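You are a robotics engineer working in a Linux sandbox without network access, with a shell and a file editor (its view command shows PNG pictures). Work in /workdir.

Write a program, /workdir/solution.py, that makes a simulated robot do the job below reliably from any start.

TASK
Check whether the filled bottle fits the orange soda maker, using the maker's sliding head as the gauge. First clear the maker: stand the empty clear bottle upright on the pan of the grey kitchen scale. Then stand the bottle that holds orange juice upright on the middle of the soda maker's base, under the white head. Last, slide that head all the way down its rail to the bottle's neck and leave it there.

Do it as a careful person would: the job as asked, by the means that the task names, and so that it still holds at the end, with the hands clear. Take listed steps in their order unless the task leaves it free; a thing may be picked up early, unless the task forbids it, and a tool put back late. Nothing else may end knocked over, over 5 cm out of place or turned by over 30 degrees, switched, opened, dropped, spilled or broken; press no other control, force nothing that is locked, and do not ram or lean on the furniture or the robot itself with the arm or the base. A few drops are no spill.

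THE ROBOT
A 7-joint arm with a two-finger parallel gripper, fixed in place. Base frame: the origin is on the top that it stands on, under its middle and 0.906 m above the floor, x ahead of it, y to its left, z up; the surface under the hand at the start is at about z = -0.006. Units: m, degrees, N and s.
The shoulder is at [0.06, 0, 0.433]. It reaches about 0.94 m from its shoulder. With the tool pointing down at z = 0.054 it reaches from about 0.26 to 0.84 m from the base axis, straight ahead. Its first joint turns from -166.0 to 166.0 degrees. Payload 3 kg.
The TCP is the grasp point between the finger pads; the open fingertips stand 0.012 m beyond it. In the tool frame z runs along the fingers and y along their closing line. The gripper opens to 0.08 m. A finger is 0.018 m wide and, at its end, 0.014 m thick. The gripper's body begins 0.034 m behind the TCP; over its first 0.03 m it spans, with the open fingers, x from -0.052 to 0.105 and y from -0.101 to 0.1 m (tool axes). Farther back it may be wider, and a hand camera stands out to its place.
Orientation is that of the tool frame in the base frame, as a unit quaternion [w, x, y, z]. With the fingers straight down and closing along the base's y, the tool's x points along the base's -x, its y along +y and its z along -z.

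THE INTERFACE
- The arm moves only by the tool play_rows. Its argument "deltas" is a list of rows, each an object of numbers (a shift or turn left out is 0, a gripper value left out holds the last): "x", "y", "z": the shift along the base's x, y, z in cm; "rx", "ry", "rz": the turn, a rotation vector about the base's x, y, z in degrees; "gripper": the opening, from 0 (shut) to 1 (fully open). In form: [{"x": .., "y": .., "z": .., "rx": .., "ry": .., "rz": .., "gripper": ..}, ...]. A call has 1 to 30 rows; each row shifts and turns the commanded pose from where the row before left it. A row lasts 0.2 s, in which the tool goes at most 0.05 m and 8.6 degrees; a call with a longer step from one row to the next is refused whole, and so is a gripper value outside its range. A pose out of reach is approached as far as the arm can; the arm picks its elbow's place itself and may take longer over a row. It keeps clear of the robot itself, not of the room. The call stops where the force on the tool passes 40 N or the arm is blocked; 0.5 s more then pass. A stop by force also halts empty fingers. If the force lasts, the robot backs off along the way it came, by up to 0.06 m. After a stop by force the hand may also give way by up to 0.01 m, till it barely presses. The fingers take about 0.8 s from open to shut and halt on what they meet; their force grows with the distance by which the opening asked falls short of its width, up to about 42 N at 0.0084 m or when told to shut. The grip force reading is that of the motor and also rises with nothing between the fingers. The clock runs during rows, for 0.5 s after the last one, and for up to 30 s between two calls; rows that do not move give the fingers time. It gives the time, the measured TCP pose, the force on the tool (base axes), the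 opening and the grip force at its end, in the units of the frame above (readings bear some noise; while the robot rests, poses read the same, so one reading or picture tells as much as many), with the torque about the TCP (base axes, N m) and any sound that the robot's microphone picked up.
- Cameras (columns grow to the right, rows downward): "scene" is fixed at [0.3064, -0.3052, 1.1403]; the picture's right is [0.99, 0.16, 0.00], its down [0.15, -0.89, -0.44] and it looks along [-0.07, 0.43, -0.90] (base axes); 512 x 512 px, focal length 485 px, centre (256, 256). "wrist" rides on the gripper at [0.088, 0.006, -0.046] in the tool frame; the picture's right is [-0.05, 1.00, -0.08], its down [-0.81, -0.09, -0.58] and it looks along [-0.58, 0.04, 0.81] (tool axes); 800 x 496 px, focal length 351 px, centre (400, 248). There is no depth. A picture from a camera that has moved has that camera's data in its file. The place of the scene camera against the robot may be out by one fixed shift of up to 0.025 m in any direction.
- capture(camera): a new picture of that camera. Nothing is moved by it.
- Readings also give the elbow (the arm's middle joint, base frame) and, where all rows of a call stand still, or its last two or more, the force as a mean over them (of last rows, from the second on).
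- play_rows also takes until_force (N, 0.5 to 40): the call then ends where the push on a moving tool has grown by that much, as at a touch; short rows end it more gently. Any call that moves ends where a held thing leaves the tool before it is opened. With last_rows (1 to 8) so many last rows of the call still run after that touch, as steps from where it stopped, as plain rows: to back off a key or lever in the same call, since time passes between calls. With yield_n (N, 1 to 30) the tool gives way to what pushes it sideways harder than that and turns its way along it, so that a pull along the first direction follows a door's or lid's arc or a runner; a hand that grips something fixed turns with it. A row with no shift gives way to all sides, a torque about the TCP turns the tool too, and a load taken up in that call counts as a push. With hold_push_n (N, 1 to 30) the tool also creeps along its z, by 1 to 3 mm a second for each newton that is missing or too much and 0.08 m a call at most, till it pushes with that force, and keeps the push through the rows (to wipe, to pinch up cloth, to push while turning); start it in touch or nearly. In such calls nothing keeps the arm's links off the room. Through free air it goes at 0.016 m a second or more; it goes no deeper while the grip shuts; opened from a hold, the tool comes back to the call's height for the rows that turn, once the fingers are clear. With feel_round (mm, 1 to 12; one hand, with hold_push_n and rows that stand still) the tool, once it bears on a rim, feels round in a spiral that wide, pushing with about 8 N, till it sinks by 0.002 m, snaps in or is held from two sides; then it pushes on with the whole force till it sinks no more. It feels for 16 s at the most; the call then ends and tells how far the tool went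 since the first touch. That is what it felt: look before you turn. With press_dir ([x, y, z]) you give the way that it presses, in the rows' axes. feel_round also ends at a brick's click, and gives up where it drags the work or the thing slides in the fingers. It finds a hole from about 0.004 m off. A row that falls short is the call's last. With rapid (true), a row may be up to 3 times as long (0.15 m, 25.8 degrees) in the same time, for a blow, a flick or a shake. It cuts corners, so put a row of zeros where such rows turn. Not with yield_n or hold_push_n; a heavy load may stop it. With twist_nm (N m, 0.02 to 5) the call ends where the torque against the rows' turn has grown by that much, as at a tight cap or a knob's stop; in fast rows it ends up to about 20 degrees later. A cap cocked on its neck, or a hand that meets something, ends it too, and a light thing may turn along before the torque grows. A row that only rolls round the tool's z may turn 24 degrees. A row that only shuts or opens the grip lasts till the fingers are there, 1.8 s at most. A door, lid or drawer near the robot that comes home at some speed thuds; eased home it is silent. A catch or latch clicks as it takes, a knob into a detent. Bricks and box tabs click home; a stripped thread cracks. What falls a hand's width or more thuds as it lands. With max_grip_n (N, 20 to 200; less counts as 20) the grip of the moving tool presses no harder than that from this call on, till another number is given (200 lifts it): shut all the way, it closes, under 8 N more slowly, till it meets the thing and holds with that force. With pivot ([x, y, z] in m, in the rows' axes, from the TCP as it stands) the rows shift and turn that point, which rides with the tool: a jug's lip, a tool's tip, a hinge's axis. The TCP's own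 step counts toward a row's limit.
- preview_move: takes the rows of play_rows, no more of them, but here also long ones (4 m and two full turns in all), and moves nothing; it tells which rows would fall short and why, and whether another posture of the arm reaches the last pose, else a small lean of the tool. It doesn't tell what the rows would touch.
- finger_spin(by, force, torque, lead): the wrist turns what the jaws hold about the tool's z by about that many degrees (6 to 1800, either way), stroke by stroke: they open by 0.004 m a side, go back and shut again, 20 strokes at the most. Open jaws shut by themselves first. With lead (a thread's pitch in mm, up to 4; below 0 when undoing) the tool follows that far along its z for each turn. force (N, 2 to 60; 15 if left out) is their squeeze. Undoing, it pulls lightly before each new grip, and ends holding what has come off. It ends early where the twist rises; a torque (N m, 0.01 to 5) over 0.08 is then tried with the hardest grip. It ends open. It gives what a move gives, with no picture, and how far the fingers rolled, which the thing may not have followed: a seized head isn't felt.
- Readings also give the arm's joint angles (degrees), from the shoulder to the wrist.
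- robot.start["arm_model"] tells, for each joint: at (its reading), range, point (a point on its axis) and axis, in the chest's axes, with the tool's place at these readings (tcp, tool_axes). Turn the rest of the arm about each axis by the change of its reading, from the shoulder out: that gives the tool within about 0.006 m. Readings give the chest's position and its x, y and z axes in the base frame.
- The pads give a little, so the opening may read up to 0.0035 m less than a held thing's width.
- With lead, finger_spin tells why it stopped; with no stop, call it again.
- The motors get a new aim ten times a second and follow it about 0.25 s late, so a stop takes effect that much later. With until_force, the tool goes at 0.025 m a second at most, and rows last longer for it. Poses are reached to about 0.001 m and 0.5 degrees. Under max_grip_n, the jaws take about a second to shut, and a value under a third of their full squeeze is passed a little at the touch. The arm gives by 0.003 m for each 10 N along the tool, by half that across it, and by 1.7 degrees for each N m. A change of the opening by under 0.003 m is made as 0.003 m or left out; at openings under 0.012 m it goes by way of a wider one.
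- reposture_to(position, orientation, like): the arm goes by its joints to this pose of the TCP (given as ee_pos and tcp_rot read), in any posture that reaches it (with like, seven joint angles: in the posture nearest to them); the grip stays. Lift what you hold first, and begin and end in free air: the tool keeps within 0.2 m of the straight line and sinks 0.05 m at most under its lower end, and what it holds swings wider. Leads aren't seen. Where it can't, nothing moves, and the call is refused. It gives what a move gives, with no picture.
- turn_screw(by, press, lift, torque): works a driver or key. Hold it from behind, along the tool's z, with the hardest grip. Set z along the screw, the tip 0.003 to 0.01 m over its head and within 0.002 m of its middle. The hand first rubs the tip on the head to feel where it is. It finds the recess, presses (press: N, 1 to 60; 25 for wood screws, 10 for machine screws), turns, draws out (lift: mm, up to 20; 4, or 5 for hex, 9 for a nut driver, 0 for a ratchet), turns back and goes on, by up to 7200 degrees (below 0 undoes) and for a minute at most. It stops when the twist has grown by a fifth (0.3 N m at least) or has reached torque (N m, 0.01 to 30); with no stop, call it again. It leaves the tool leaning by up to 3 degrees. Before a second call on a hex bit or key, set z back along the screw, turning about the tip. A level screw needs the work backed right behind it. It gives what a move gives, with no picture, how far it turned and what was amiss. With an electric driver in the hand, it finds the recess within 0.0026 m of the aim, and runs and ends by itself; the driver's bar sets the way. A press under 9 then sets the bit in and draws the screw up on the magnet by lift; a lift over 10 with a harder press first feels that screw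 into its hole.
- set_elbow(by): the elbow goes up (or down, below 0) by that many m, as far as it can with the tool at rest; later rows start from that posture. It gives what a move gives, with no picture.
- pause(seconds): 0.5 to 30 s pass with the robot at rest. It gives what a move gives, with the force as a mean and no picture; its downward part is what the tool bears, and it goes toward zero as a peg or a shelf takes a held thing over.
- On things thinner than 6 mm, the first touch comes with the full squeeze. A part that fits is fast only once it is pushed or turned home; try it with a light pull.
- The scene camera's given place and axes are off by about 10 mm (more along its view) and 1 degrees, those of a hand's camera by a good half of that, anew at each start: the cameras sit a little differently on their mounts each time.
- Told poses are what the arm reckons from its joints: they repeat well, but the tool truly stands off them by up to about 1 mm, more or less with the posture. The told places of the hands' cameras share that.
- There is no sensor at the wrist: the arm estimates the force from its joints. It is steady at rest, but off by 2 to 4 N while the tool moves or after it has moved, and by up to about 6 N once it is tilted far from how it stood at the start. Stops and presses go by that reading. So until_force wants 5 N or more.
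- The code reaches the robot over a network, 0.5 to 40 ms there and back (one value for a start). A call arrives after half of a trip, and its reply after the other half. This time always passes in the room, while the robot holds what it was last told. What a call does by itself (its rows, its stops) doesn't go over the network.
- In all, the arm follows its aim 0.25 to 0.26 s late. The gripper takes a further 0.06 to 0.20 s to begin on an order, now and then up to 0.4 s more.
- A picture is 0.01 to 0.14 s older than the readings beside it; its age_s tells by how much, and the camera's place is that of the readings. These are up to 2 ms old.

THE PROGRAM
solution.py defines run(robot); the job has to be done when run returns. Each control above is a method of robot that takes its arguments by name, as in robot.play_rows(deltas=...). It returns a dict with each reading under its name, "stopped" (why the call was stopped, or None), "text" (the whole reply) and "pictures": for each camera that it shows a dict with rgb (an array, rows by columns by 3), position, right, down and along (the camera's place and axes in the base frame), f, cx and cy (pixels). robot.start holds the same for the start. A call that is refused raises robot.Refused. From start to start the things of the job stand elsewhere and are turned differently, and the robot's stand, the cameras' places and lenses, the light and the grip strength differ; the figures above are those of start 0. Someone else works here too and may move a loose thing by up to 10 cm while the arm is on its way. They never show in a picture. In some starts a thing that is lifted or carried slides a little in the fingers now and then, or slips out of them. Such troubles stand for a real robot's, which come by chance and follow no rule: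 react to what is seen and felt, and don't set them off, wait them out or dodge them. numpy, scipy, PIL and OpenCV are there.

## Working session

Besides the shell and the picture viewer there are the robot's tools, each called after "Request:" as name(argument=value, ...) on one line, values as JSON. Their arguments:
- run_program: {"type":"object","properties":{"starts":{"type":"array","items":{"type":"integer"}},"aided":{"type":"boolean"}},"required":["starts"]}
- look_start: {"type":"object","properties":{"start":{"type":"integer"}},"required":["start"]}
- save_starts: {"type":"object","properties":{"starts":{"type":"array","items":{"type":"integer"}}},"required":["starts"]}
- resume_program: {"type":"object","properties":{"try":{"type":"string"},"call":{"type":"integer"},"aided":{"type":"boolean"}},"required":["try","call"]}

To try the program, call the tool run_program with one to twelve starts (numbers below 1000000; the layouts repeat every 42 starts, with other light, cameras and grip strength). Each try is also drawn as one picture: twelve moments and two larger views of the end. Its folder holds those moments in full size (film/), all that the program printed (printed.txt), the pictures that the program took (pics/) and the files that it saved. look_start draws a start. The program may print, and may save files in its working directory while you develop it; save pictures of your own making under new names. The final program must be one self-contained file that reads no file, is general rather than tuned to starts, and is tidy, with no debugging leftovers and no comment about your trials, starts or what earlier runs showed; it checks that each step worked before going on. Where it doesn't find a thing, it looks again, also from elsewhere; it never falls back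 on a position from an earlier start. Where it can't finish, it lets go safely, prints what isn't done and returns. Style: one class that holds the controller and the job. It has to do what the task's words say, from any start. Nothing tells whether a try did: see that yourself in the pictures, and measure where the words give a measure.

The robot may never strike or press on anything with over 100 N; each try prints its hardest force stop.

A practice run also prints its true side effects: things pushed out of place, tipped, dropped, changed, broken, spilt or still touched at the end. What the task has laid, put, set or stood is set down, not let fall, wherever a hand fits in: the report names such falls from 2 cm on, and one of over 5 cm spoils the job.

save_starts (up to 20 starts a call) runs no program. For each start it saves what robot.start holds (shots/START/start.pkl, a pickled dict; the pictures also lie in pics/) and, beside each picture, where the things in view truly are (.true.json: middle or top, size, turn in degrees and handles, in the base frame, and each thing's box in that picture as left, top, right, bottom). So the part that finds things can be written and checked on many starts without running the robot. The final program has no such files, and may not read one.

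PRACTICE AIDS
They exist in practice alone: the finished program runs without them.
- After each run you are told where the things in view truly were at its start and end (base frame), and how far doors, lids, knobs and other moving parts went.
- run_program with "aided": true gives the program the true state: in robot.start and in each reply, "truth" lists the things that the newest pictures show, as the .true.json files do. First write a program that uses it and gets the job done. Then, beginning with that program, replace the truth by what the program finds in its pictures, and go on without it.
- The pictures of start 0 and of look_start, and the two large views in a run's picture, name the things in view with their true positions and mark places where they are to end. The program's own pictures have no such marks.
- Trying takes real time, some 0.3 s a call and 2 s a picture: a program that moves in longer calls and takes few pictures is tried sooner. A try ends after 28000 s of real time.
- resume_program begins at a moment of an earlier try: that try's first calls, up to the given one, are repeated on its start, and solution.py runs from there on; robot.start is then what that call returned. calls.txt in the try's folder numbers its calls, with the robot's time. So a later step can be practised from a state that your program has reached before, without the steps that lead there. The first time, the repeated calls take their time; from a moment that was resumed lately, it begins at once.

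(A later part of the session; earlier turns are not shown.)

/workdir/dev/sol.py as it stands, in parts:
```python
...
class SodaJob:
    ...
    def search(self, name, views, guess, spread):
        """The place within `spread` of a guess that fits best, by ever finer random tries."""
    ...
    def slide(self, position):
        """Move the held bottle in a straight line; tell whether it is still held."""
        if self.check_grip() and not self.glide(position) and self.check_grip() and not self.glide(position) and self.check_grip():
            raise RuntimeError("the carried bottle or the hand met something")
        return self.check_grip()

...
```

Request:
run_program(starts=[85,89,92,93,94,95,96,97,98,99,100,101], aided=true)

```text
start 85: the program ran to its end; ended at 212 s after 130 calls; force stops 0; side effects: none; picture: runs/027_start85/film.png
truly, at the start (base frame, m): soda bottle middle [0.512, 0.345, 0.118], turned -102.0 degrees; kitchen scale pan top [0.274, -0.228, 0.017], turned -85.0 degrees; soda bottle middle [0.39, 0.135, 0.102], turned 14.0 degrees; soda maker base top [0.512, 0.345, 0.015], turned -102.0 degrees; soda maker head middle [0.533, 0.341, 0.316], slid to 0.0004 (shut 0.0, open 0.075)
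truly, at the end (base frame, m): soda bottle middle [0.277, -0.225, 0.12], turned 122.0 degrees; soda bottle middle [0.511, 0.344, 0.118], turned 45.0 degrees; soda maker head middle [0.533, 0.341, 0.241], slid to 0.075 (shut 0.0, open 0.075); citrus press lever middle [0.566, 0.144, 0.311], turned to 59.9 degrees (shut -8.0, open 70.0); kitchen window sash middle [0.759, -0.093, 0.483], slid to -0.0 (shut 0.0, open 0.305); churn crank middle [0.599, -0.086, 0.203], turned to -0.0 degrees (shut 0.0, open 360.0); soda maker gas button middle [0.635, 0.32, 0.362], slid to -0.0 (shut 0.0, open 0.003)
truly, parts that move: soda maker head slides from 0 (shut) to 75 (open) mm: 0.4 at the start, 0.4 to 75 on the way, 75 at the end; soda maker gas button slides from 0 (shut) to 3 (open) mm: -0 at the start, -0 to -0 on the way, -0 at the end; stand mixer head turns from 0 (shut) to 50 (open) degrees: -0 at the start, -0 to -0 on the way, -0 at the end; citrus press lever turns from -8 (shut) to 70 (open) degrees: 59.9 at the start, 59.9 to 59.9 on the way, 59.9 at the end; kitchen window sash slides from 0 (shut) to 305 (open) mm: -0 at the start, -0 to -0 on the way, -0 at the end; churn crank turns from 0 (shut) to 360 (open) degrees: -0 at the start, -0 to -0 on the way, -0 at the end; pepper mill crank turns from 0 (shut) to 360 (open) degrees: -0 at the start, -0 to -0 on the way, -0 at the end; stand mixer speed dial turns from 0 (shut) to 120 (open) degrees: 0 at the start, 0 to 0 on the way, 0 at the end
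 Done: the juice bottle fits the soda maker.

start 89: the program ran to its end; ended at 219 s after 132 calls; force stops 0; side effects: none; picture: runs/027_start89/film.png
truly, at the start (base frame, m): soda bottle middle [0.449, 0.713, 0.119], turned -87.0 degrees; kitchen scale pan top [0.28, 0.122, 0.018], turned -97.0 degrees; soda bottle middle [0.359, 0.46, 0.103], turned -72.0 degrees; soda maker base top [0.449, 0.713, 0.016], turned -87.0 degrees; soda maker head middle [0.47, 0.715, 0.317], slid to 0.0004 (shut 0.0, open 0.075); pepper mill crank middle [0.576, 0.108, 0.154], turned to -0.0 degrees (shut 0.0, open 360.0); churn crank middle [0.534, 0.333, 0.204], turned to -0.0 degrees (shut 0.0, open 360.0); kitchen window sash middle [0.745, 0.308, 0.484], slid to -0.0 (shut 0.0, open 0.305); jar sealer door middle [0.486, -0.094, 0.109], turned to 0.0 degrees (shut 0.0, open 110.0)
truly, at the end (base frame, m): soda bottle middle [0.281, 0.122, 0.121], turned 177.0 degrees; soda bottle middle [0.448, 0.716, 0.119], turned -56.0 degrees; soda maker base top [0.449, 0.713, 0.016], turned -87.0 degrees; soda maker head middle [0.47, 0.715, 0.242], slid to 0.075 (shut 0.0, open 0.075); pepper mill crank middle [0.576, 0.108, 0.154], turned to -0.0 degrees (shut 0.0, open 360.0); jar sealer door middle [0.486, -0.094, 0.109], turned to 0.0 degrees (shut 0.0, open 110.0)
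truly, parts that move: soda maker head slides from 0 (shut) to 75 (open) mm: 0.4 at the start, 0.4 to 75 on the way, 75 at the end; pepper mill crank turns from 0 (shut) to 360 (open) degrees: -0 at the start, -0 to -0 on the way, -0 at the end; churn crank turns from 0 (shut) to 360 (open) degrees: -0 at the start, -0 to -0 on the way, -0 at the end; kitchen window sash slides from 0 (shut) to 305 (open) mm: -0 at the start, -0 to -0 on the way, -0 at the end; jar sealer door turns from 0 (shut) to 110 (open) degrees: 0 at the start, 0 to 0 on the way, 0 at the end; citrus press lever turns from -8 (shut) to 70 (open) degrees: 59.9 at the start, 59.9 to 59.9 on the way, 59.9 at the end; soda maker gas button slides from 0 (shut) to 3 (open) mm: -0 at the start, -0 to -0 on the way, -0 at the end; stand mixer speed dial turns from 0 (shut) to 120 (open) degrees: 0 at the start, 0 to 0 on the way, 0 at the end
 Done: the juice bottle fits the soda maker.

start 92: the program ran to its end; ended at 364 s after 226 calls; force stops 0; side effects: none; picture: runs/027_start92/film.png
truly, at the start (base frame, m): soda bottle middle [0.232, 0.498, 0.116], turned -48.0 degrees; kitchen scale pan top [0.425, -0.094, 0.015], turned -42.0 degrees; soda bottle middle [0.224, 0.294, 0.1], turned 88.0 degrees; soda maker base top [0.232, 0.498, 0.013], turned -48.0 degrees; soda maker head middle [0.248, 0.512, 0.314], slid to 0.0004 (shut 0.0, open 0.075); citrus press lever middle [0.401, 0.376, 0.309], turned to 59.9 degrees (shut -8.0, open 70.0); soda maker gas button middle [0.325, 0.582, 0.359], slid to -0.0 (shut 0.0, open 0.003); kitchen window sash middle [0.695, 0.346, 0.481], slid to -0.0 (shut 0.0, open 0.305); churn crank middle [0.585, 0.262, 0.201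], turned to -0.0 degrees (shut 0.0, open 360.0)
truly, at the end (base frame, m): soda bottle middle [0.424, -0.091, 0.118], turned -145.0 degrees; kitchen scale pan top [0.425, -0.094, 0.015], turned -42.0 degrees; soda bottle middle [0.231, 0.496, 0.116], turned 135.0 degrees; soda maker head middle [0.248, 0.512, 0.239], slid to 0.075 (shut 0.0, open 0.075); citrus press lever middle [0.401, 0.376, 0.309], turned to 59.9 degrees (shut -8.0, open 70.0); kitchen window sash middle [0.695, 0.346, 0.481], slid to -0.0 (shut 0.0, open 0.305)
truly, parts that move: soda maker head slides from 0 (shut) to 75 (open) mm: 0.4 at the start, 0.4 to 75 on the way, 75 at the end; citrus press lever turns from -8 (shut) to 70 (open) degrees: 59.9 at the start, 59.9 to 59.9 on the way, 59.9 at the end; soda maker gas button slides from 0 (shut) to 3 (open) mm: -0 at the start, -0 to -0 on the way, -0 at the end; kitchen window sash slides from 0 (shut) to 305 (open) mm: -0 at the start, -0 to -0 on the way, -0 at the end; churn crank turns from 0 (shut) to 360 (open) degrees: -0 at the start, -0 to -0 on the way, -0 at the end; stand mixer speed dial turns from 0 (shut) to 120 (open) degrees: 0 at the start, 0 to 0 on the way, 0 at the end; stand mixer head turns from 0 (shut) to 50 (open) degrees: -0 at the start, -0 to -0 on the way, -0 at the end; pepper mill crank turns from 0 (shut) to 360 (open) degrees: -0 at the start, -0 to -0 on the way, -0 at the end
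 Done: the juice bottle fits the soda maker.

start 93: the program ran to its end; ended at 211 s after 130 calls; force stops 0; side effects: none; picture: runs/027_start93/film.png
truly, at the start (base frame, m): soda bottle middle [0.534, 0.328, 0.112], turned -102.0 degrees; kitchen scale pan top [0.231, -0.233, 0.011], turned -95.0 degrees; soda bottle middle [0.372, 0.199, 0.096], turned 121.0 degrees; soda maker base top [0.534, 0.328, 0.009], turned -102.0 degrees; soda maker head middle [0.555, 0.323, 0.31], slid to 0.0004 (shut 0.0, open 0.075); citrus press lever middle [0.574, 0.124, 0.305], turned to 59.9 degrees (shut -8.0, open 70.0); soda maker gas button middle [0.656, 0.302, 0.355], slid to -0.0 (shut 0.0, open 0.003); kitchen window sash middle [0.739, -0.118, 0.477], slid to -0.0 (shut 0.0, open 0.305); stand mixer speed dial middle [0.609, 0.474, 0.281], turned to 0.0 degrees (shut 0.0, open 120.0); churn crank middle [0.587, -0.12, 0.197], turned to -0.0 degrees (shut 0.0, open 360.0); soda maker middle [0.588, 0.316, 0.173], turned -102.0 degrees
truly, at the end (base frame, m): soda bottle middle [0.231, -0.231, 0.114], turned 130.0 degrees; kitchen scale pan top [0.231, -0.233, 0.011], turned -95.0 degrees; soda bottle middle [0.531, 0.331, 0.112], turned 151.0 degrees; soda maker head middle [0.555, 0.323, 0.235], slid to 0.075 (shut 0.0, open 0.075); citrus press lever middle [0.574, 0.124, 0.305], turned to 59.9 degrees (shut -8.0, open 70.0); kitchen window sash middle [0.739, -0.118, 0.477], slid to -0.0 (shut 0.0, open 0.305); churn crank middle [0.587, -0.12, 0.197], turned to -0.0 degrees (shut 0.0, open 360.0); soda maker gas button middle [0.656, 0.302, 0.355], slid to -0.0 (shut 0.0, open 0.003)
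truly, parts that move: soda maker head slides from 0 (shut) to 75 (open) mm: 0.4 at the start, 0.4 to 75 on the way, 75 at the end; citrus press lever turns from -8 (shut) to 70 (open) degrees: 59.9 at the start, 59.9 to 59.9 on the way, 59.9 at the end; soda maker gas button slides from 0 (shut) to 3 (open) mm: -0 at the start, -0 to -0 on the way, -0 at the end; kitchen window sash slides from 0 (shut) to 305 (open) mm: -0 at the start, -0 to -0 on the way, -0 at the end; stand mixer speed dial turns from 0 (shut) to 120 (open) degrees: 0 at the start, 0 to 0 on the way, 0 at the end; churn crank turns from 0 (shut) to 360 (open) degrees: -0 at the start, -0 to -0 on the way, -0 at the end; pepper mill crank turns from 0 (shut) to 360 (open) degrees: -0 at the start, -0 to -0 on the way, -0 at the end; stand mixer head turns from 0 (shut) to 50 (open) degrees: -0 at the start, -0 to -0 on the way, -0 at the end
 Done: the juice bottle fits the soda maker.

start 94: the program ran to its end; ended at 267 s after 158 calls; force stops 0; side effects: none; picture: runs/027_start94/film.png
truly, at the start (base frame, m): soda bottle middle [0.525, 0.401, 0.112], turned -85.0 degrees; kitchen scale pan top [0.287, -0.159, 0.011], turned -103.0 degrees; soda bottle middle [0.397, 0.389, 0.096], turned -142.0 degrees; soda maker head middle [0.546, 0.403, 0.31], slid to 0.0004 (shut 0.0, open 0.075); kitchen window sash middle [0.774, -0.032, 0.477], slid to -0.0 (shut 0.0, open 0.305); citrus press lever middle [0.568, 0.203, 0.305], turned to 59.9 degrees (shut -8.0, open 70.0); churn crank middle [0.539, -0.016, 0.197], turned to -0.0 degrees (shut 0.0, open 360.0)
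truly, at the end (base frame, m): soda bottle middle [0.288, -0.16, 0.114], turned 151.0 degrees; kitchen scale pan top [0.287, -0.159, 0.011], turned -103.0 degrees; soda bottle middle [0.526, 0.4, 0.112], turned -154.0 degrees; soda maker base top [0.525, 0.401, 0.009], turned -85.0 degrees; soda maker head middle [0.546, 0.403, 0.235], slid to 0.075 (shut 0.0, open 0.075); citrus press lever middle [0.568, 0.203, 0.305], turned to 59.9 degrees (shut -8.0, open 70.0); kitchen window sash middle [0.774, -0.032, 0.477], slid to -0.0 (shut 0.0, open 0.305); churn crank middle [0.539, -0.016, 0.197], turned to -0.0 degrees (shut 0.0, open 360.0)
truly, parts that move: soda maker head slides from 0 (shut) to 75 (open) mm: 0.4 at the start, 0.4 to 75 on the way, 75 at the end; kitchen window sash slides from 0 (shut) to 305 (open) mm: -0 at the start, -0 to -0 on the way, -0 at the end; citrus press lever turns from -8 (shut) to 70 (open) degrees: 59.9 at the start, 59.9 to 59.9 on the way, 59.9 at the end; churn crank turns from 0 (shut) to 360 (open) degrees: -0 at the start, -0 to -0 on the way, -0 at the end; soda maker gas button slides from 0 (shut) to 3 (open) mm: -0 at the start, -0 to -0 on the way, -0 at the end; pepper mill crank turns from 0 (shut) to 360 (open) degrees: -0 at the start, -0 to -0 on the way, -0 at the end; stand mixer head turns from 0 (shut) to 50 (open) degrees: -0 at the start, -0 to -0 on the way, -0 at the end; stand mixer speed dial turns from 0 (shut) to 120 (open) degrees: 0 at the start, 0 to 0 on the way, 0 at the end
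 Done: the juice bottle fits the soda maker.

start 95: the program ran to its end; ended at 257 s after 156 calls; force stops 0; side effects: none; picture: runs/027_start95/film.png
truly, at the start (base frame, m): soda bottle middle [0.789, 0.069, 0.116], turned -133.0 degrees; kitchen scale pan top [0.241, -0.144, 0.015], turned -141.0 degrees; soda bottle middle [0.601, 0.064, 0.1], turned 107.0 degrees; soda maker base top [0.789, 0.069, 0.013], turned -133.0 degrees; soda maker head middle [0.804, 0.055, 0.314], slid to 0.0004 (shut 0.0, open 0.075)
truly, at the end (base frame, m): soda bottle middle [0.243, -0.142, 0.118], turned 119.0 degrees; kitchen scale pan top [0.241, -0.144, 0.015], turned -141.0 degrees; soda bottle middle [0.789, 0.068, 0.116], turned 118.0 degrees; soda maker head middle [0.804, 0.055, 0.239], slid to 0.075 (shut 0.0, open 0.075); citrus press lever middle [0.708, -0.107, 0.309], turned to 59.9 degrees (shut -8.0, open 70.0); churn crank middle [0.522, -0.217, 0.201], turned to -0.0 degrees (shut 0.0, open 360.0)
truly, parts that move: soda maker head slides from 0 (shut) to 75 (open) mm: 0.4 at the start, 0.4 to 75 on the way, 75 at the end; citrus press lever turns from -8 (shut) to 70 (open) degrees: 59.9 at the start, 59.9 to 59.9 on the way, 59.9 at the end; churn crank turns from 0 (shut) to 360 (open) degrees: -0 at the start, -0 to -0 on the way, -0 at the end; kitchen window sash slides from 0 (shut) to 305 (open) mm: -0 at the start, -0 to -0 on the way, -0 at the end; pepper mill crank turns from 0 (shut) to 360 (open) degrees: -0 at the start, -0 to -0 on the way, -0 at the end; jar sealer door turns from 0 (shut) to 110 (open) degrees: 0 at the start, 0 to 0 on the way, 0 at the end; soda maker gas button slides from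 0 (shut) to 3 (open) mm: -0 at the start, -0 to -0 on the way, -0 at the end; stand mixer speed dial turns from 0 (shut) to 120 (open) degrees: 0 at the start, 0 to 0 on the way, 0 at the end
 Done: the juice bottle fits the soda maker.

start 96: the program ran to its end; ended at 376 s after 235 calls; force stops 0; side effects: none; picture: runs/027_start96/film.png
truly, at the start (base frame, m): soda bottle middle [0.49, 0.352, 0.11], turned -80.0 degrees; kitchen scale pan top [0.264, -0.216, 0.009], turned -83.0 degrees; soda bottle middle [0.348, 0.33, 0.094], turned -163.0 degrees; soda maker base top [0.49, 0.352, 0.007], turned -80.0 degrees; soda maker head middle [0.511, 0.356, 0.308], slid to 0.0004 (shut 0.0, open 0.075); citrus press lever middle [0.545, 0.161, 0.303], turned to 59.9 degrees (shut -8.0, open 70.0); soda maker gas button middle [0.613, 0.374, 0.354], slid to -0.0 (shut 0.0, open 0.003); kitchen window sash middle [0.742, -0.061, 0.475], slid to -0.0 (shut 0.0, open 0.305); stand mixer speed dial middle [0.552, 0.514, 0.279], turned to 0.0 degrees (shut 0.0, open 120.0); soda maker middle [0.544, 0.362, 0.171], turned -80.0 degrees; churn crank middle [0.578, -0.061, 0.196], turned to -0.0 degrees (shut 0.0, open 360.0); stand mixer head middle [0.479, 0.589, 0.277], turned to -0.0 degrees (shut 0.0, open 50.0)
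truly, at the end (base frame, m): soda bottle middle [0.264, -0.214, 0.112], turned 152.0 degrees; kitchen scale pan top [0.264, -0.216, 0.009], turned -83.0 degrees; soda bottle middle [0.489, 0.351, 0.11], turned -170.0 degrees; soda maker head middle [0.511, 0.356, 0.234], slid to 0.075 (shut 0.0, open 0.075); citrus press lever middle [0.545, 0.161, 0.303], turned to 59.9 degrees (shut -8.0, open 70.0); kitchen window sash middle [0.742, -0.061, 0.475], slid to -0.0 (shut 0.0, open 0.305); churn crank middle [0.578, -0.061, 0.196], turned to -0.0 degrees (shut 0.0, open 360.0)
truly, parts that move: soda maker head slides from 0 (shut) to 75 (open) mm: 0.4 at the start, 0.4 to 75 on the way, 75 at the end; citrus press lever turns from -8 (shut) to 70 (open) degrees: 59.9 at the start, 59.9 to 59.9 on the way, 59.9 at the end; soda maker gas button slides from 0 (shut) to 3 (open) mm: -0 at the start, -0 to -0 on the way, -0 at the end; kitchen window sash slides from 0 (shut) to 305 (open) mm: -0 at the start, -0 to -0 on the way, -0 at the end; stand mixer speed dial turns from 0 (shut) to 120 (open) degrees: 0 at the start, 0 to 0 on the way, 0 at the end; churn crank turns from 0 (shut) to 360 (open) degrees: -0 at the start, -0 to -0 on the way, -0 at the end; stand mixer head turns from 0 (shut) to 50 (open) degrees: -0 at the start, -0 to -0 on the way, -0 at the end; pepper mill crank turns from 0 (shut) to 360 (open) degrees: -0 at the start, -0 to -0 on the way, -0 at the end
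 Done: the juice bottle fits the soda maker.

start 97: the program ran to its end; ended at 214 s after 136 calls; force stops 0; side effects: none; picture: runs/027_start97/film.png
truly, at the start (base frame, m): soda bottle middle [0.251, 0.466, 0.115], turned -56.0 degrees; kitchen scale pan top [0.478, -0.118, 0.014], turned -42.0 degrees; soda bottle middle [0.261, 0.253, 0.099], turned 117.0 degrees; soda maker base top [0.251, 0.466, 0.012], turned -56.0 degrees; soda maker head middle [0.269, 0.478, 0.313], slid to 0.0008 (shut 0.0, open 0.075); citrus press lever middle [0.43, 0.374, 0.308], turned to 59.9 degrees (shut -8.0, open 70.0); soda maker gas button middle [0.354, 0.536, 0.359], slid to -0.0 (shut 0.0, open 0.003); stand mixer speed dial middle [0.194, 0.621, 0.284], turned to 0.0 degrees (shut 0.0, open 120.0)
truly, at the end (base frame, m): soda bottle middle [0.478, -0.118, 0.117], turned -152.0 degrees; kitchen scale pan top [0.478, -0.118, 0.014], turned -42.0 degrees; soda bottle middle [0.249, 0.468, 0.115], turned 169.0 degrees; citrus press lever middle [0.43, 0.374, 0.308], turned to 59.9 degrees (shut -8.0, open 70.0); churn crank middle [0.586, 0.244, 0.201], turned to -0.0 degrees (shut 0.0, open 360.0)
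truly, parts that move: soda maker head slides from 0 (shut) to 75 (open) mm: 0.8 at the start, 0.8 to 75 on the way, 75 at the end; citrus press lever turns from -8 (shut) to 70 (open) degrees: 59.9 at the start, 59.9 to 59.9 on the way, 59.9 at the end; soda maker gas button slides from 0 (shut) to 3 (open) mm: -0 at the start, -0 to -0 on the way, -0 at the end; stand mixer speed dial turns from 0 (shut) to 120 (open) degrees: 0 at the start, 0 to 0 on the way, 0 at the end; stand mixer head turns from 0 (shut) to 50 (open) degrees: -0 at the start, -0 to -0 on the way, -0 at the end; churn crank turns from 0 (shut) to 360 (open) degrees: -0 at the start, -0 to -0 on the way, -0 at the end; kitchen window sash slides from 0 (shut) to 305 (open) mm: -0 at the start, -0 to -0 on the way, -0 at the end; stand mixer beater turns from 0 (shut) to 180 (open) degrees: 0 at the start, 0 to 0 on the way, 0 at the end
 Done: the juice bottle fits the soda maker.

start 98: the program ran to its end; ended at 259 s after 161 calls; force stops 0; side effects: none; picture: runs/027_start98/film.png
truly, at the start (base frame, m): soda bottle middle [0.423, 0.431, 0.117], turned -89.0 degrees; kitchen scale pan top [0.265, -0.137, 0.016], turned -98.0 degrees; soda bottle middle [0.274, 0.428, 0.101], turned 12.0 degrees; soda maker base top [0.423, 0.431, 0.014], turned -89.0 degrees; soda maker head middle [0.445, 0.432, 0.315], slid to 0.0004 (shut 0.0, open 0.075); stand mixer head middle [0.411, 0.663, 0.283], turned to -0.0 degrees (shut 0.0, open 50.0); soda maker gas button middle [0.548, 0.433, 0.361], slid to -0.0 (shut 0.0, open 0.003); stand mixer speed dial middle [0.49, 0.595, 0.286], turned to 0.0 degrees (shut 0.0, open 120.0)
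truly, at the end (base frame, m): soda bottle middle [0.268, -0.136, 0.119], turned 116.0 degrees; kitchen scale pan top [0.265, -0.137, 0.016], turned -98.0 degrees; soda bottle middle [0.422, 0.432, 0.117], turned 10.0 degrees; soda maker base top [0.423, 0.431, 0.014], turned -89.0 degrees; soda maker head middle [0.445, 0.432, 0.24], slid to 0.075 (shut 0.0, open 0.075); kitchen window sash middle [0.727, 0.037, 0.482], slid to -0.0 (shut 0.0, open 0.305); citrus press lever middle [0.516, 0.254, 0.31], turned to 59.9 degrees (shut -8.0, open 70.0); churn crank middle [0.595, 0.013, 0.202], turned to -0.0 degrees (shut 0.0, open 360.0); pepper mill crank middle [0.554, -0.16, 0.152], turned to -0.0 degrees (shut 0.0, open 360.0)
truly, parts that move: soda maker head slides from 0 (shut) to 75 (open) mm: 0.4 at the start, 0.4 to 75 on the way, 75 at the end; stand mixer head turns from 0 (shut) to 50 (open) degrees: -0 at the start, -0 to -0 on the way, -0 at the end; soda maker gas button slides from 0 (shut) to 3 (open) mm: -0 at the start, -0 to -0 on the way, -0 at the end; stand mixer speed dial turns from 0 (shut) to 120 (open) degrees: 0 at the start, 0 to 0 on the way, 0 at the end; citrus press lever turns from -8 (shut) to 70 (open) degrees: 59.9 at the start, 59.9 to 59.9 on the way, 59.9 at the end; kitchen window sash slides from 0 (shut) to 305 (open) mm: -0 at the start, -0 to -0 on the way, -0 at the end; churn crank turns from 0 (shut) to 360 (open) degrees: -0 at the start, -0 to -0 on the way, -0 at the end; pepper mill crank turns from 0 (shut) to 360 (open) degrees: -0 at the start, -0 to -0 on the way, -0 at the end
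 Done: the juice bottle fits the soda maker.

start 99: the program ran to its end; ended at 216 s after 131 calls; force stops 0; side effects: none; picture: runs/027_start99/film.png
truly, at the start (base frame, m): soda bottle middle [0.602, -0.088, 0.11], turned -136.0 degrees; kitchen scale pan top [0.038, -0.308, 0.009], turned -150.0 degrees; soda bottle middle [0.405, -0.111, 0.094], turned 79.0 degrees; soda maker head middle [0.617, -0.103, 0.308], slid to 0.0004 (shut 0.0, open 0.075); kitchen window sash middle [0.46, -0.573, 0.476], slid to -0.0 (shut 0.0, open 0.305); citrus press lever middle [0.505, -0.274, 0.303], turned to 59.9 degrees (shut -8.0, open 70.0); kitchen window lock middle [0.46, -0.573, 0.698], turned to 0.0 degrees (shut 0.0, open 90.0); churn crank middle [0.299, -0.354, 0.196], turned to -0.0 degrees (shut 0.0, open 360.0); soda maker gas button middle [0.689, -0.177, 0.354], slid to -0.0 (shut 0.0, open 0.003)
truly, at the end (base frame, m): soda bottle middle [0.039, -0.306, 0.112], turned 83.0 degrees; soda bottle middle [0.601, -0.087, 0.11], turned 119.0 degrees; soda maker head middle [0.617, -0.103, 0.234], slid to 0.075 (shut 0.0, open 0.075); soda maker gas button middle [0.689, -0.177, 0.354], slid to -0.0 (shut 0.0, open 0.003); citrus press lever middle [0.505, -0.274, 0.303], turned to 59.9 degrees (shut -8.0, open 70.0); stand mixer speed dial middle [0.76, -0.046, 0.279], turned to 0.0 degrees (shut 0.0, open 120.0); stand mixer head middle [0.766, 0.058, 0.277], turned to -0.0 degrees (shut 0.0, open 50.0)
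truly, parts that move: soda maker head slides from 0 (shut) to 75 (open) mm: 0.4 at the start, 0.4 to 75 on the way, 75 at the end; kitchen window sash slides from 0 (shut) to 305 (open) mm: -0 at the start, -0 to -0 on the way, -0 at the end; citrus press lever turns from -8 (shut) to 70 (open) degrees: 59.9 at the start, 59.9 to 59.9 on the way, 59.9 at the end; kitchen window lock turns from 0 (shut) to 90 (open) degrees: 0 at the start, 0 to 0 on the way, 0 at the end; churn crank turns from 0 (shut) to 360 (open) degrees: -0 at the start, -0 to -0 on the way, -0 at the end; soda maker gas button slides from 0 (shut) to 3 (open) mm: -0 at the start, -0 to -0 on the way, -0 at the end; stand mixer head turns from 0 (shut) to 50 (open) degrees: -0 at the start, -0 to -0 on the way, -0 at the end; stand mixer speed dial turns from 0 (shut) to 120 (open) degrees: 0 at the start, 0 to 0 on the way, 0 at the end
 Done: the juice bottle fits the soda maker.

start 100: the program ran to its end; ended at 250 s after 155 calls; force stops 0; side effects: none; picture: runs/027_start100/film.png
truly, at the start (base frame, m): soda bottle middle [0.499, 0.349, 0.117], turned -83.0 degrees; kitchen scale pan top [0.288, -0.211, 0.016], turned -98.0 degrees; soda bottle middle [0.351, 0.277, 0.101], turned -25.0 degrees; soda maker base top [0.499, 0.349, 0.014], turned -83.0 degrees; soda maker head middle [0.52, 0.351, 0.315], slid to 0.0004 (shut 0.0, open 0.075)
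truly, at the end (base frame, m): soda bottle middle [0.288, -0.211, 0.119], turned 151.0 degrees; soda bottle middle [0.499, 0.349, 0.117], turned 5.0 degrees; soda maker head middle [0.52, 0.351, 0.24], slid to 0.075 (shut 0.0, open 0.075); citrus press lever middle [0.566, 0.167, 0.31], turned to 59.9 degrees (shut -8.0, open 70.0); kitchen window sash middle [0.759, -0.065, 0.482], slid to -0.0 (shut 0.0, open 0.305); churn crank middle [0.641, -0.057, 0.202], turned to -0.0 degrees (shut 0.0, open 360.0)
truly, parts that move: soda maker head slides from 0 (shut) to 75 (open) mm: 0.4 at the start, 0.4 to 75 on the way, 75 at the end; stand mixer head turns from 0 (shut) to 50 (open) degrees: -0 at the start, -0 to -0 on the way, -0 at the end; soda maker gas button slides from 0 (shut) to 3 (open) mm: -0 at the start, -0 to -0 on the way, -0 at the end; citrus press lever turns from -8 (shut) to 70 (open) degrees: 59.9 at the start, 59.9 to 59.9 on the way, 59.9 at the end; stand mixer speed dial turns from 0 (shut) to 120 (open) degrees: 0 at the start, 0 to 0 on the way, 0 at the end; kitchen window sash slides from 0 (shut) to 305 (open) mm: -0 at the start, -0 to -0 on the way, -0 at the end; churn crank turns from 0 (shut) to 360 (open) degrees: -0 at the start, -0 to -0 on the way, -0 at the end; pepper mill crank turns from 0 (shut) to 360 (open) degrees: -0 at the start, -0 to -0 on the way, -0 at the end
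 Done: the juice bottle fits the soda maker.

start 101: the program ran to its end; ended at 256 s after 154 calls; force stops 0; side effects: none; picture: runs/027_start101/film.png
truly, at the start (base frame, m): soda bottle middle [0.599, -0.042, 0.112], turned -125.0 degrees; kitchen scale pan top [0.064, -0.3, 0.011], turned -138.0 degrees; soda bottle middle [0.421, -0.04, 0.096], turned 98.0 degrees; soda maker head middle [0.617, -0.054, 0.31], slid to 0.0004 (shut 0.0, open 0.075); citrus press lever middle [0.533, -0.215, 0.305], turned to 59.9 degrees (shut -8.0, open 70.0); soda maker gas button middle [0.701, -0.113, 0.356], slid to -0.0 (shut 0.0, open 0.003); stand mixer speed dial middle [0.761, 0.041, 0.281], turned to 0.0 degrees (shut 0.0, open 120.0); kitchen window sash middle [0.523, -0.517, 0.477], slid to -0.0 (shut 0.0, open 0.305); churn crank middle [0.35, -0.362, 0.197], turned to -0.0 degrees (shut 0.0, open 360.0); soda maker middle [0.644, -0.073, 0.173], turned -125.0 degrees; stand mixer head middle [0.756, 0.145, 0.278], turned to -0.0 degrees (shut 0.0, open 50.0)
truly, at the end (base frame, m): soda bottle middle [0.065, -0.298, 0.114], turned 110.0 degrees; kitchen scale pan top [0.064, -0.3, 0.011], turned -138.0 degrees; soda bottle middle [0.6, -0.037, 0.112], turned 136.0 degrees; soda maker base top [0.599, -0.042, 0.009], turned -125.0 degrees; soda maker head middle [0.617, -0.054, 0.235], slid to 0.075 (shut 0.0, open 0.075); citrus press lever middle [0.533, -0.215, 0.305], turned to 59.9 degrees (shut -8.0, open 70.0); soda maker gas button middle [0.701, -0.113, 0.356], slid to -0.0 (shut 0.0, open 0.003); stand mixer speed dial middle [0.761, 0.041, 0.281], turned to 0.0 degrees (shut 0.0, open 120.0); stand mixer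 head middle [0.756, 0.145, 0.278], turned to -0.0 degrees (shut 0.0, open 50.0)
truly, parts that move: soda maker head slides from 0 (shut) to 75 (open) mm: 0.4 at the start, 0.4 to 75 on the way, 75 at the end; citrus press lever turns from -8 (shut) to 70 (open) degrees: 59.9 at the start, 59.9 to 59.9 on the way, 59.9 at the end; soda maker gas button slides from 0 (shut) to 3 (open) mm: -0 at the start, -0 to -0 on the way, -0 at the end; stand mixer speed dial turns from 0 (shut) to 120 (open) degrees: 0 at the start, 0 to 0 on the way, 0 at the end; kitchen window sash slides from 0 (shut) to 305 (open) mm: -0 at the start, -0 to -0 on the way, -0 at the end; churn crank turns from 0 (shut) to 360 (open) degrees: -0 at the start, -0 to -0 on the way, -0 at the end; stand mixer head turns from 0 (shut) to 50 (open) degrees: -0 at the start, -0 to -0 on the way, -0 at the end; pepper mill crank turns from 0 (shut) to 360 (open) degrees: -0 at the start, -0 to -0 on the way, -0 at the end
 Done: the juice bottle fits the soda maker.
```

```bash
cd /workdir/dev; cat > ev.py <<'EOF'
import sys,re,glob,numpy as np
for pat in sys.argv[1:]:
  for f in sorted(glob.glob(f'/workdir/runs/{pat}*/trace.txt')):
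    out=[];held=False
    for l in open(f):
        w=l.split()
        if not w: continue
        if w[0]=='SLIDE':
            s=np.array(re.search(r'\[(.*?)\]',l)[1].split(),float)
            if s.mean()>4: out.append(f'slide({w[1]} {s.mean():.0f})')
        elif w[0]=='capture':
            t=w[3]
            if 'seek' in t: out.append('seek@'+t.split('/seek')[0].split('/')[-1][:7])
            elif t.endswith('pick/shoulders/shoulders'): out.append('|'+t[:5])
            elif 'unmoved' in t: out.append('recheck')
        elif w[0]=='TRUTH' and w[1]=='bottle' and int(w[-1])>16: out.append('tilt'+w[-1])
        elif w[0] in('Trouble:','REFUSED'): out.append(l.strip()[:50])
        elif w[0] in('repost','play_r','pause'):
            g=float(l.split(' g ')[1].split()[0]); z=float(w[5].strip('],'))
            if held and g<.035: out.append(f'LOST(z{z:.3f})')
            held=.04<g<.046
    print(f.split('/')[-2],' '.join(out))
EOF
python ev.py 021 027
```

```text
021_start65 recheck recheck recheck |clear |clear REFUSED reposture_to it found no way there; nothin REFUSED reposture_to it found no way there; nothin |load_
021_start66 |clear |clear REFUSED reposture_to it found no way there; nothin |load_
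021_start69 |clear REFUSED reposture_to it found no way there; nothin |load_
021_start70 |clear |clear REFUSED reposture_to it found no way there; nothin |load_
021_start84 |clear |clear REFUSED reposture_to it found no way there; nothin |load_
021_start86 |clear REFUSED reposture_to it found no way there; nothin |load_ slide(juice 16) |load_
021_start87 |clear REFUSED reposture_to it found no way there; nothin |load_
021_start88 |clear |clear REFUSED reposture_to it found no way there; nothin |load_
021_start89 |clear REFUSED reposture_to it found no way there; nothin |load_ Trouble: the hand has no room to get there. Trouble: the hand has no room to get there. Trouble: the hand has no room to get there. Trouble: the hand has no room to get there.
021_start90 |clear slide(juice 7) |clear |clear REFUSED reposture_to it found no way there; nothin |load_ LOST(z0.251) |load_
021_start91 |clear slide(empty 20) seek@inspect |clear LOST(z0.249) seek@inspect |clear REFUSED reposture_to it found no way there; nothin |load_
027_start100 |clear |clear REFUSED reposture_to it found no way there; nothin |load_
027_start101 |clear |clear REFUSED reposture_to it found no way there; nothin |load_
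027_start85 |clear REFUSED reposture_to it found no way there; nothin |load_
027_start89 |clear REFUSED reposture_to it found no way there; nothin |load_
027_start92 |clear slide(empty 10) |clear |load_ LOST(z0.216) |load_ |load_
027_start93 |clear REFUSED reposture_to it found no way there; nothin |load_
027_start94 |clear |clear |load_
027_start95 |clear |clear REFUSED reposture_to it found no way there; nothin REFUSED reposture_to it found no way there; nothin |load_ slide(juice 6)
027_start96 recheck recheck recheck |clear slide(juice 17) recheck recheck recheck |clear |clear REFUSED reposture_to it found no way there; nothin |load_ slide(juice 8) |load_
027_start97 |clear REFUSED reposture_to it found no way there; nothin REFUSED reposture_to it found no way there; nothin |load_
027_start98 |clear |clear REFUSED reposture_to it found no way there; nothin |load_
027_start99 |clear |load_
```

```bash
cd /workdir/runs; grep -B3 -A3 REFUSED 027_start85/trace.txt | cut -c1-200; echo; awk '/SLIDE empty/&&!a{a=NR} a&&NR<a+75' 021_start91/trace.txt | grep -v "pause\|STANCES" | cut -c1-170
```

```text
      TRUTH bottle [0.39  0.37  0.195] tilt 0
   repost 0 73.6 [0.393, 0.3696, 0.3436] F [2.4, 1.8, -2.9] g 0.043 27.6 [107, -2, -44, 147, -101, 60, -207] 
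      TRUTH bottle [0.39  0.383 0.253] tilt 9
   REFUSED reposture_to it found no way there; nothing moved [0.222 0.19  0.348] [ 105.   -2.  -33.  144.  -25.  105. -195.]
   repost 0 76.0 [0.3562, 0.2674, 0.3408] F [0.1, 0.5, -2.9] g 0.043 28.0 [107, -2, -39, 146, -63, 82, -201] 
      TRUTH bottle [0.363 0.287 0.251] tilt 12
   repost 0 77.6 [0.222, 0.1899, 0.3484] F [-2.2, -0.1, -2.8] g 0.043 27.5 [106, -2, -34, 144, -25, 105, -195] 

   SLIDE empty [20.5 20. ] true abs [15.8] clutter [0.041]
   play_r 24 80.9 [0.4047, 0.38, 0.2013] F [0.2, 3.4, -0.7] g 0.0428 32.4 [87, 25, -24, 138, -106, 54, -195] stopped in row 13: the force on the tool changed by as much a
      TRUTH bottle [0.406 0.38  0.094] tilt 0
   play_r 14 82.0 [0.4045, 0.3802, 0.2013] F [0.5, 3.6, -0.9] g 0.0428 33.1 [87, 25, -24, 138, -106, 54, -195] stopped in row 3: the force on the tool changed by as much 
   play_r 3 83.5 [0.4045, 0.3802, 0.2013] F [0.6, 3.6, -1.6] g 0.0479 0.1 [87, 25, -24, 138, -106, 54, -195] 
   play_r 3 85.0 [0.4045, 0.3802, 0.2012] F [0.6, 3.5, -1.6] g 0.0799 0.1 [87, 25, -24, 138, -106, 54, -195] 
   play_r 18 89.1 [0.3197, 0.3794, 0.2318] F [4.1, 3.8, -3.5] g 0.0799 0.0 [93, 16, -18, 146, -96, 62, -199] 
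   repost 0 92.0 [0.3196, 0.3797, 0.2321] F [-0.5, 5.4, -1.7] g 0.0799 0.0 [89, 15, -14, 146, -96, 63, -110] 
   repost 0 94.8 [0.3196, 0.3799, 0.2322] F [1.6, 5.3, -2.8] g 0.0799 0.0 [89, 15, -14, 146, -96, 63, -19] 
   capture 13 wrist clear_maker/peek
   SEARCH empty 1 0.012 [ 0.4058  0.3808 -0.0083  0.    ] [0.6 0. ] err [-0.2  0.8  0.7]
   repost 0 98.8 [0.507, 0.3237, 0.5595] F [2.0, 2.4, -3.1] g 0.0799 0.0 [51, -14, -4, 126, -58, 55, -37] 
   repost 0 101.3 [0.5507, 0.0224, 0.4884] F [-0.9, 1.9, -2.7] g 0.0799 0.1 [14, -20, -3, 138, -43, 52, -64] 
   repost 0 103.0 [0.4292, -0.2148, 0.4247] F [-1.1, -0.5, -0.9] g 0.0799 0.2 [-23, -26, -2, 149, -27, 49, -91] 
   repost 0 104.8 [0.2289, -0.3234, 0.3694] F [-0.6, 0.5, 1.2] g 0.0799 0.1 [-57, -31, -3, 161, -13, 45, -118] 
   capture 14 wrist clear_maker/inspect_scale/look_at
   SEARCH scale 1 0.012 [ 0.2685 -0.2328  0.0097 -0.2433] [0.77 1.  ] err [0.5 0.2 0.7]
   SEARCH empty 1 0.012 [ 0.3896  0.3647 -0.0083  0.    ] [0. 0.] err [-16.4 -15.3   0.7]
   repost 0 109.3 [0.4897, -0.1067, 0.4435] F [1.0, -0.6, -1.0] g 0.0799 0.1 [-10, -27, -4, 150, -4, 40, -53] 
   repost 0 111.5 [0.4888, 0.2798, 0.5276] F [4.2, -0.9, 1.6] g 0.0799 0.1 [35, -23, -2, 139, 6, 34, 11] 
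   repost 0 113.0 [0.3062, 0.3671, 0.3516] F [1.6, -0.8, 0.2] g 0.0799 0.0 [51, -8, 3, 139, 9, 56, 40] 
   capture 15 wrist clear_maker/inspect_scale/seek/look_at
   SEARCH empty 1 0.012 [ 0.4066  0.381  -0.0083  0.    ] [0.68 0.  ] err [0.6 1.  0.7]
   repost 0 115.2 [0.3084, 0.3638, 0.3319] F [1.3, 0.2, 0.5] g 0.0799 0.0 [51, -6, 3, 141, 9, 53, 38] 
   capture 16 wrist clear_maker/pick/look_at
   SEARCH empty 1 0.012 [ 0.4064  0.3811 -0.0083  0.    ] [0.68 0.  ] err [0.4 1.1 0.7]
   SEARCH juice 1 0.012 [ 0.3921  0.1658 -0.0083 -0.1668] [0.64 0.81] err [ 0.1 -0.2  0.7]
   repost 0 118.7 [0.3298, 0.2986, 0.2527] F [-3.3, 0.7, -2.5] g 0.0799 0.1 [53, 4, 9, 146, -52, 59, 12] 
   repost 0 120.9 [0.3227, 0.3663, 0.2171] F [3.6, 2.7, -2.7] g 0.0799 0.1 [67, 14, 5, 151, -112, 65, -15] 
   capture 17 wrist clear_maker/pick/peek
   SEARCH empty 1 0.012 [ 0.4056  0.3805 -0.0083  0.    ] [0.63 0.  ] err [-0.4  0.5  0.7]
   SEARCH empty 2 0.009 [ 0.4059  0.3807 -0.0083  0.    ] [0.64 0.  ] err [-0.1  0.7  0.7]
   repost 0 125.1 [0.323, 0.366, 0.217] F [2.7, 5.5, -2.5] g 0.0799 0.2 [69, 14, 3, 151, -112, 64, -105] 
   repost 0 127.9 [0.3225, 0.3662, 0.2172] F [4.0, 4.3, -3.1] g 0.0799 0.1 [71, 14, 1, 151, -112, 64, -195] 
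   play_r 18 132.0 [0.4056, 0.381, 0.187] F [-0.5, 2.5, -0.9] g 0.0799 0.0 [65, 24, -4, 141, -123, 60, -192] 
   play_r 3 133.7 [0.4055, 0.381, 0.1871] F [-0.6, 2.4, -0.9] g 0.0422 32.8 [65, 24, -4, 141, -123, 60, -192] 
   capture 18 wrist clear_maker/pick/shoulders/shoulders
   play_r 3 136.0 [0.405, 0.3806, 0.1972] F [2.2, 3.2, -4.2] g 0.0422 32.7 [65, 22, -4, 142, -122, 59, -194] 
      TRUTH bottle [0.405 0.38  0.104] tilt 0
   play_r 2 137.1 [0.4066, 0.3803, 0.2066] F [3.3, 3.9, -3.2] g 0.0422 33.0 [65, 21, -4, 142, -122, 59, -194] 
   capture 19 wrist clear_maker/carry/wants_new_grip/shoulders/shoulders
   SLIDE empty [-1.   0.5] true abs [1.6] clutter [0.0509]
   repost 0 139.2 [0.4066, 0.3804, 0.2066] F [3.6, 3.0, -2.5] g 0.0422 32.4 [61, 20, -1, 142, -122, 60, -195] 
   repost 0 140.3 [0.407, 0.3808, 0.2486] F [2.5, 2.2, -3.1] g 0.0 25.5 [61, 13, -1, 144, -121, 57, -200] stopped: the held thing left the tool; the commanded pose is now
      TRUTH bottle [0.408 0.38  0.094] tilt 1
   play_r 3 142.0 [0.4069, 0.381, 0.2485] F [2.5, 2.2, -3.2] g 0.0799 0.1 [61, 13, -1, 144, -121, 57, -200] 
   play_r 18 146.1 [0.3241, 0.3663, 0.2787] F [5.1, 3.3, -2.3] g 0.0799 0.0 [66, 2, 5, 155, -109, 60, -204] 
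   repost 0 149.0 [0.3242, 0.3663, 0.2793] F [2.4, 1.7, -2.4] g 0.0799 0.1 [64, 2, 7, 155, -109, 60, -114] 
   repost 0 151.8 [0.3244, 0.3664, 0.2792] F [4.5, 4.3, -3.4] g 0.0799 0.0 [62, 2, 9, 154, -108, 60, -24] 
   capture 20 wrist clear_maker/peek
   SEARCH empty 1 0.012 [ 0.4055  0.3813 -0.0083  0.    ] [0.53 0.  ] err [0.5 0.3 0.7]
   repost 0 155.8 [0.4642, 0.34, 0.6973] F [4.0, 3.3, -2.8] g 0.0799 0.1 [36, -29, 6, 131, -64, 29, -50] 
   repost 0 158.6 [0.5221, -0.1083, 0.5246] F [-1.8, 2.0, -2.5] g 0.0799 0.0 [-11, -30, 2, 145, -38, 38, -84] 
   repost 0 160.6 [0.228, -0.324, 0.3692] F [1.4, -1.5, -0.8] g 0.0799 0.0 [-57, -31, -3, 160, -13, 45, -118] 
   capture 21 wrist clear_maker/inspect_scale/look_at
   SEARCH scale 1 0.012 [ 0.2683 -0.2333  0.0097 -0.2458] [0.78 1.  ] err [ 0.3 -0.3  0.7]
   SEARCH empty 1 0.012 [ 0.4068  0.3721 -0.0083  0.    ] [0. 0.] err [ 1.8 -8.9  0.7]
   repost 0 165.0 [0.475, -0.1651, 0.4781] F [2.2, 0.7, -0.6] g 0.0799 0.1 [-20, -30, -1, 148, -4, 42, -53] 
   repost 0 167.2 [0.5376, 0.1603, 0.6027] F [4.4, 0.0, -0.6] g 0.0799 0.1 [17, -29, 1, 135, 5, 39, 11] 
   repost 0 168.9 [0.3048, 0.3678, 0.3518] F [1.3, -0.6, 0.4] g 0.0799 0.1 [51, -8, 3, 139, 9, 56, 41] 
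   capture 22 wrist clear_maker/inspect_scale/seek/look_at
   SEARCH empty 1 0.012 [ 0.4064  0.3818 -0.0083  0.    ] [0.65 0.  ] err [1.4 0.8 0.7]
```

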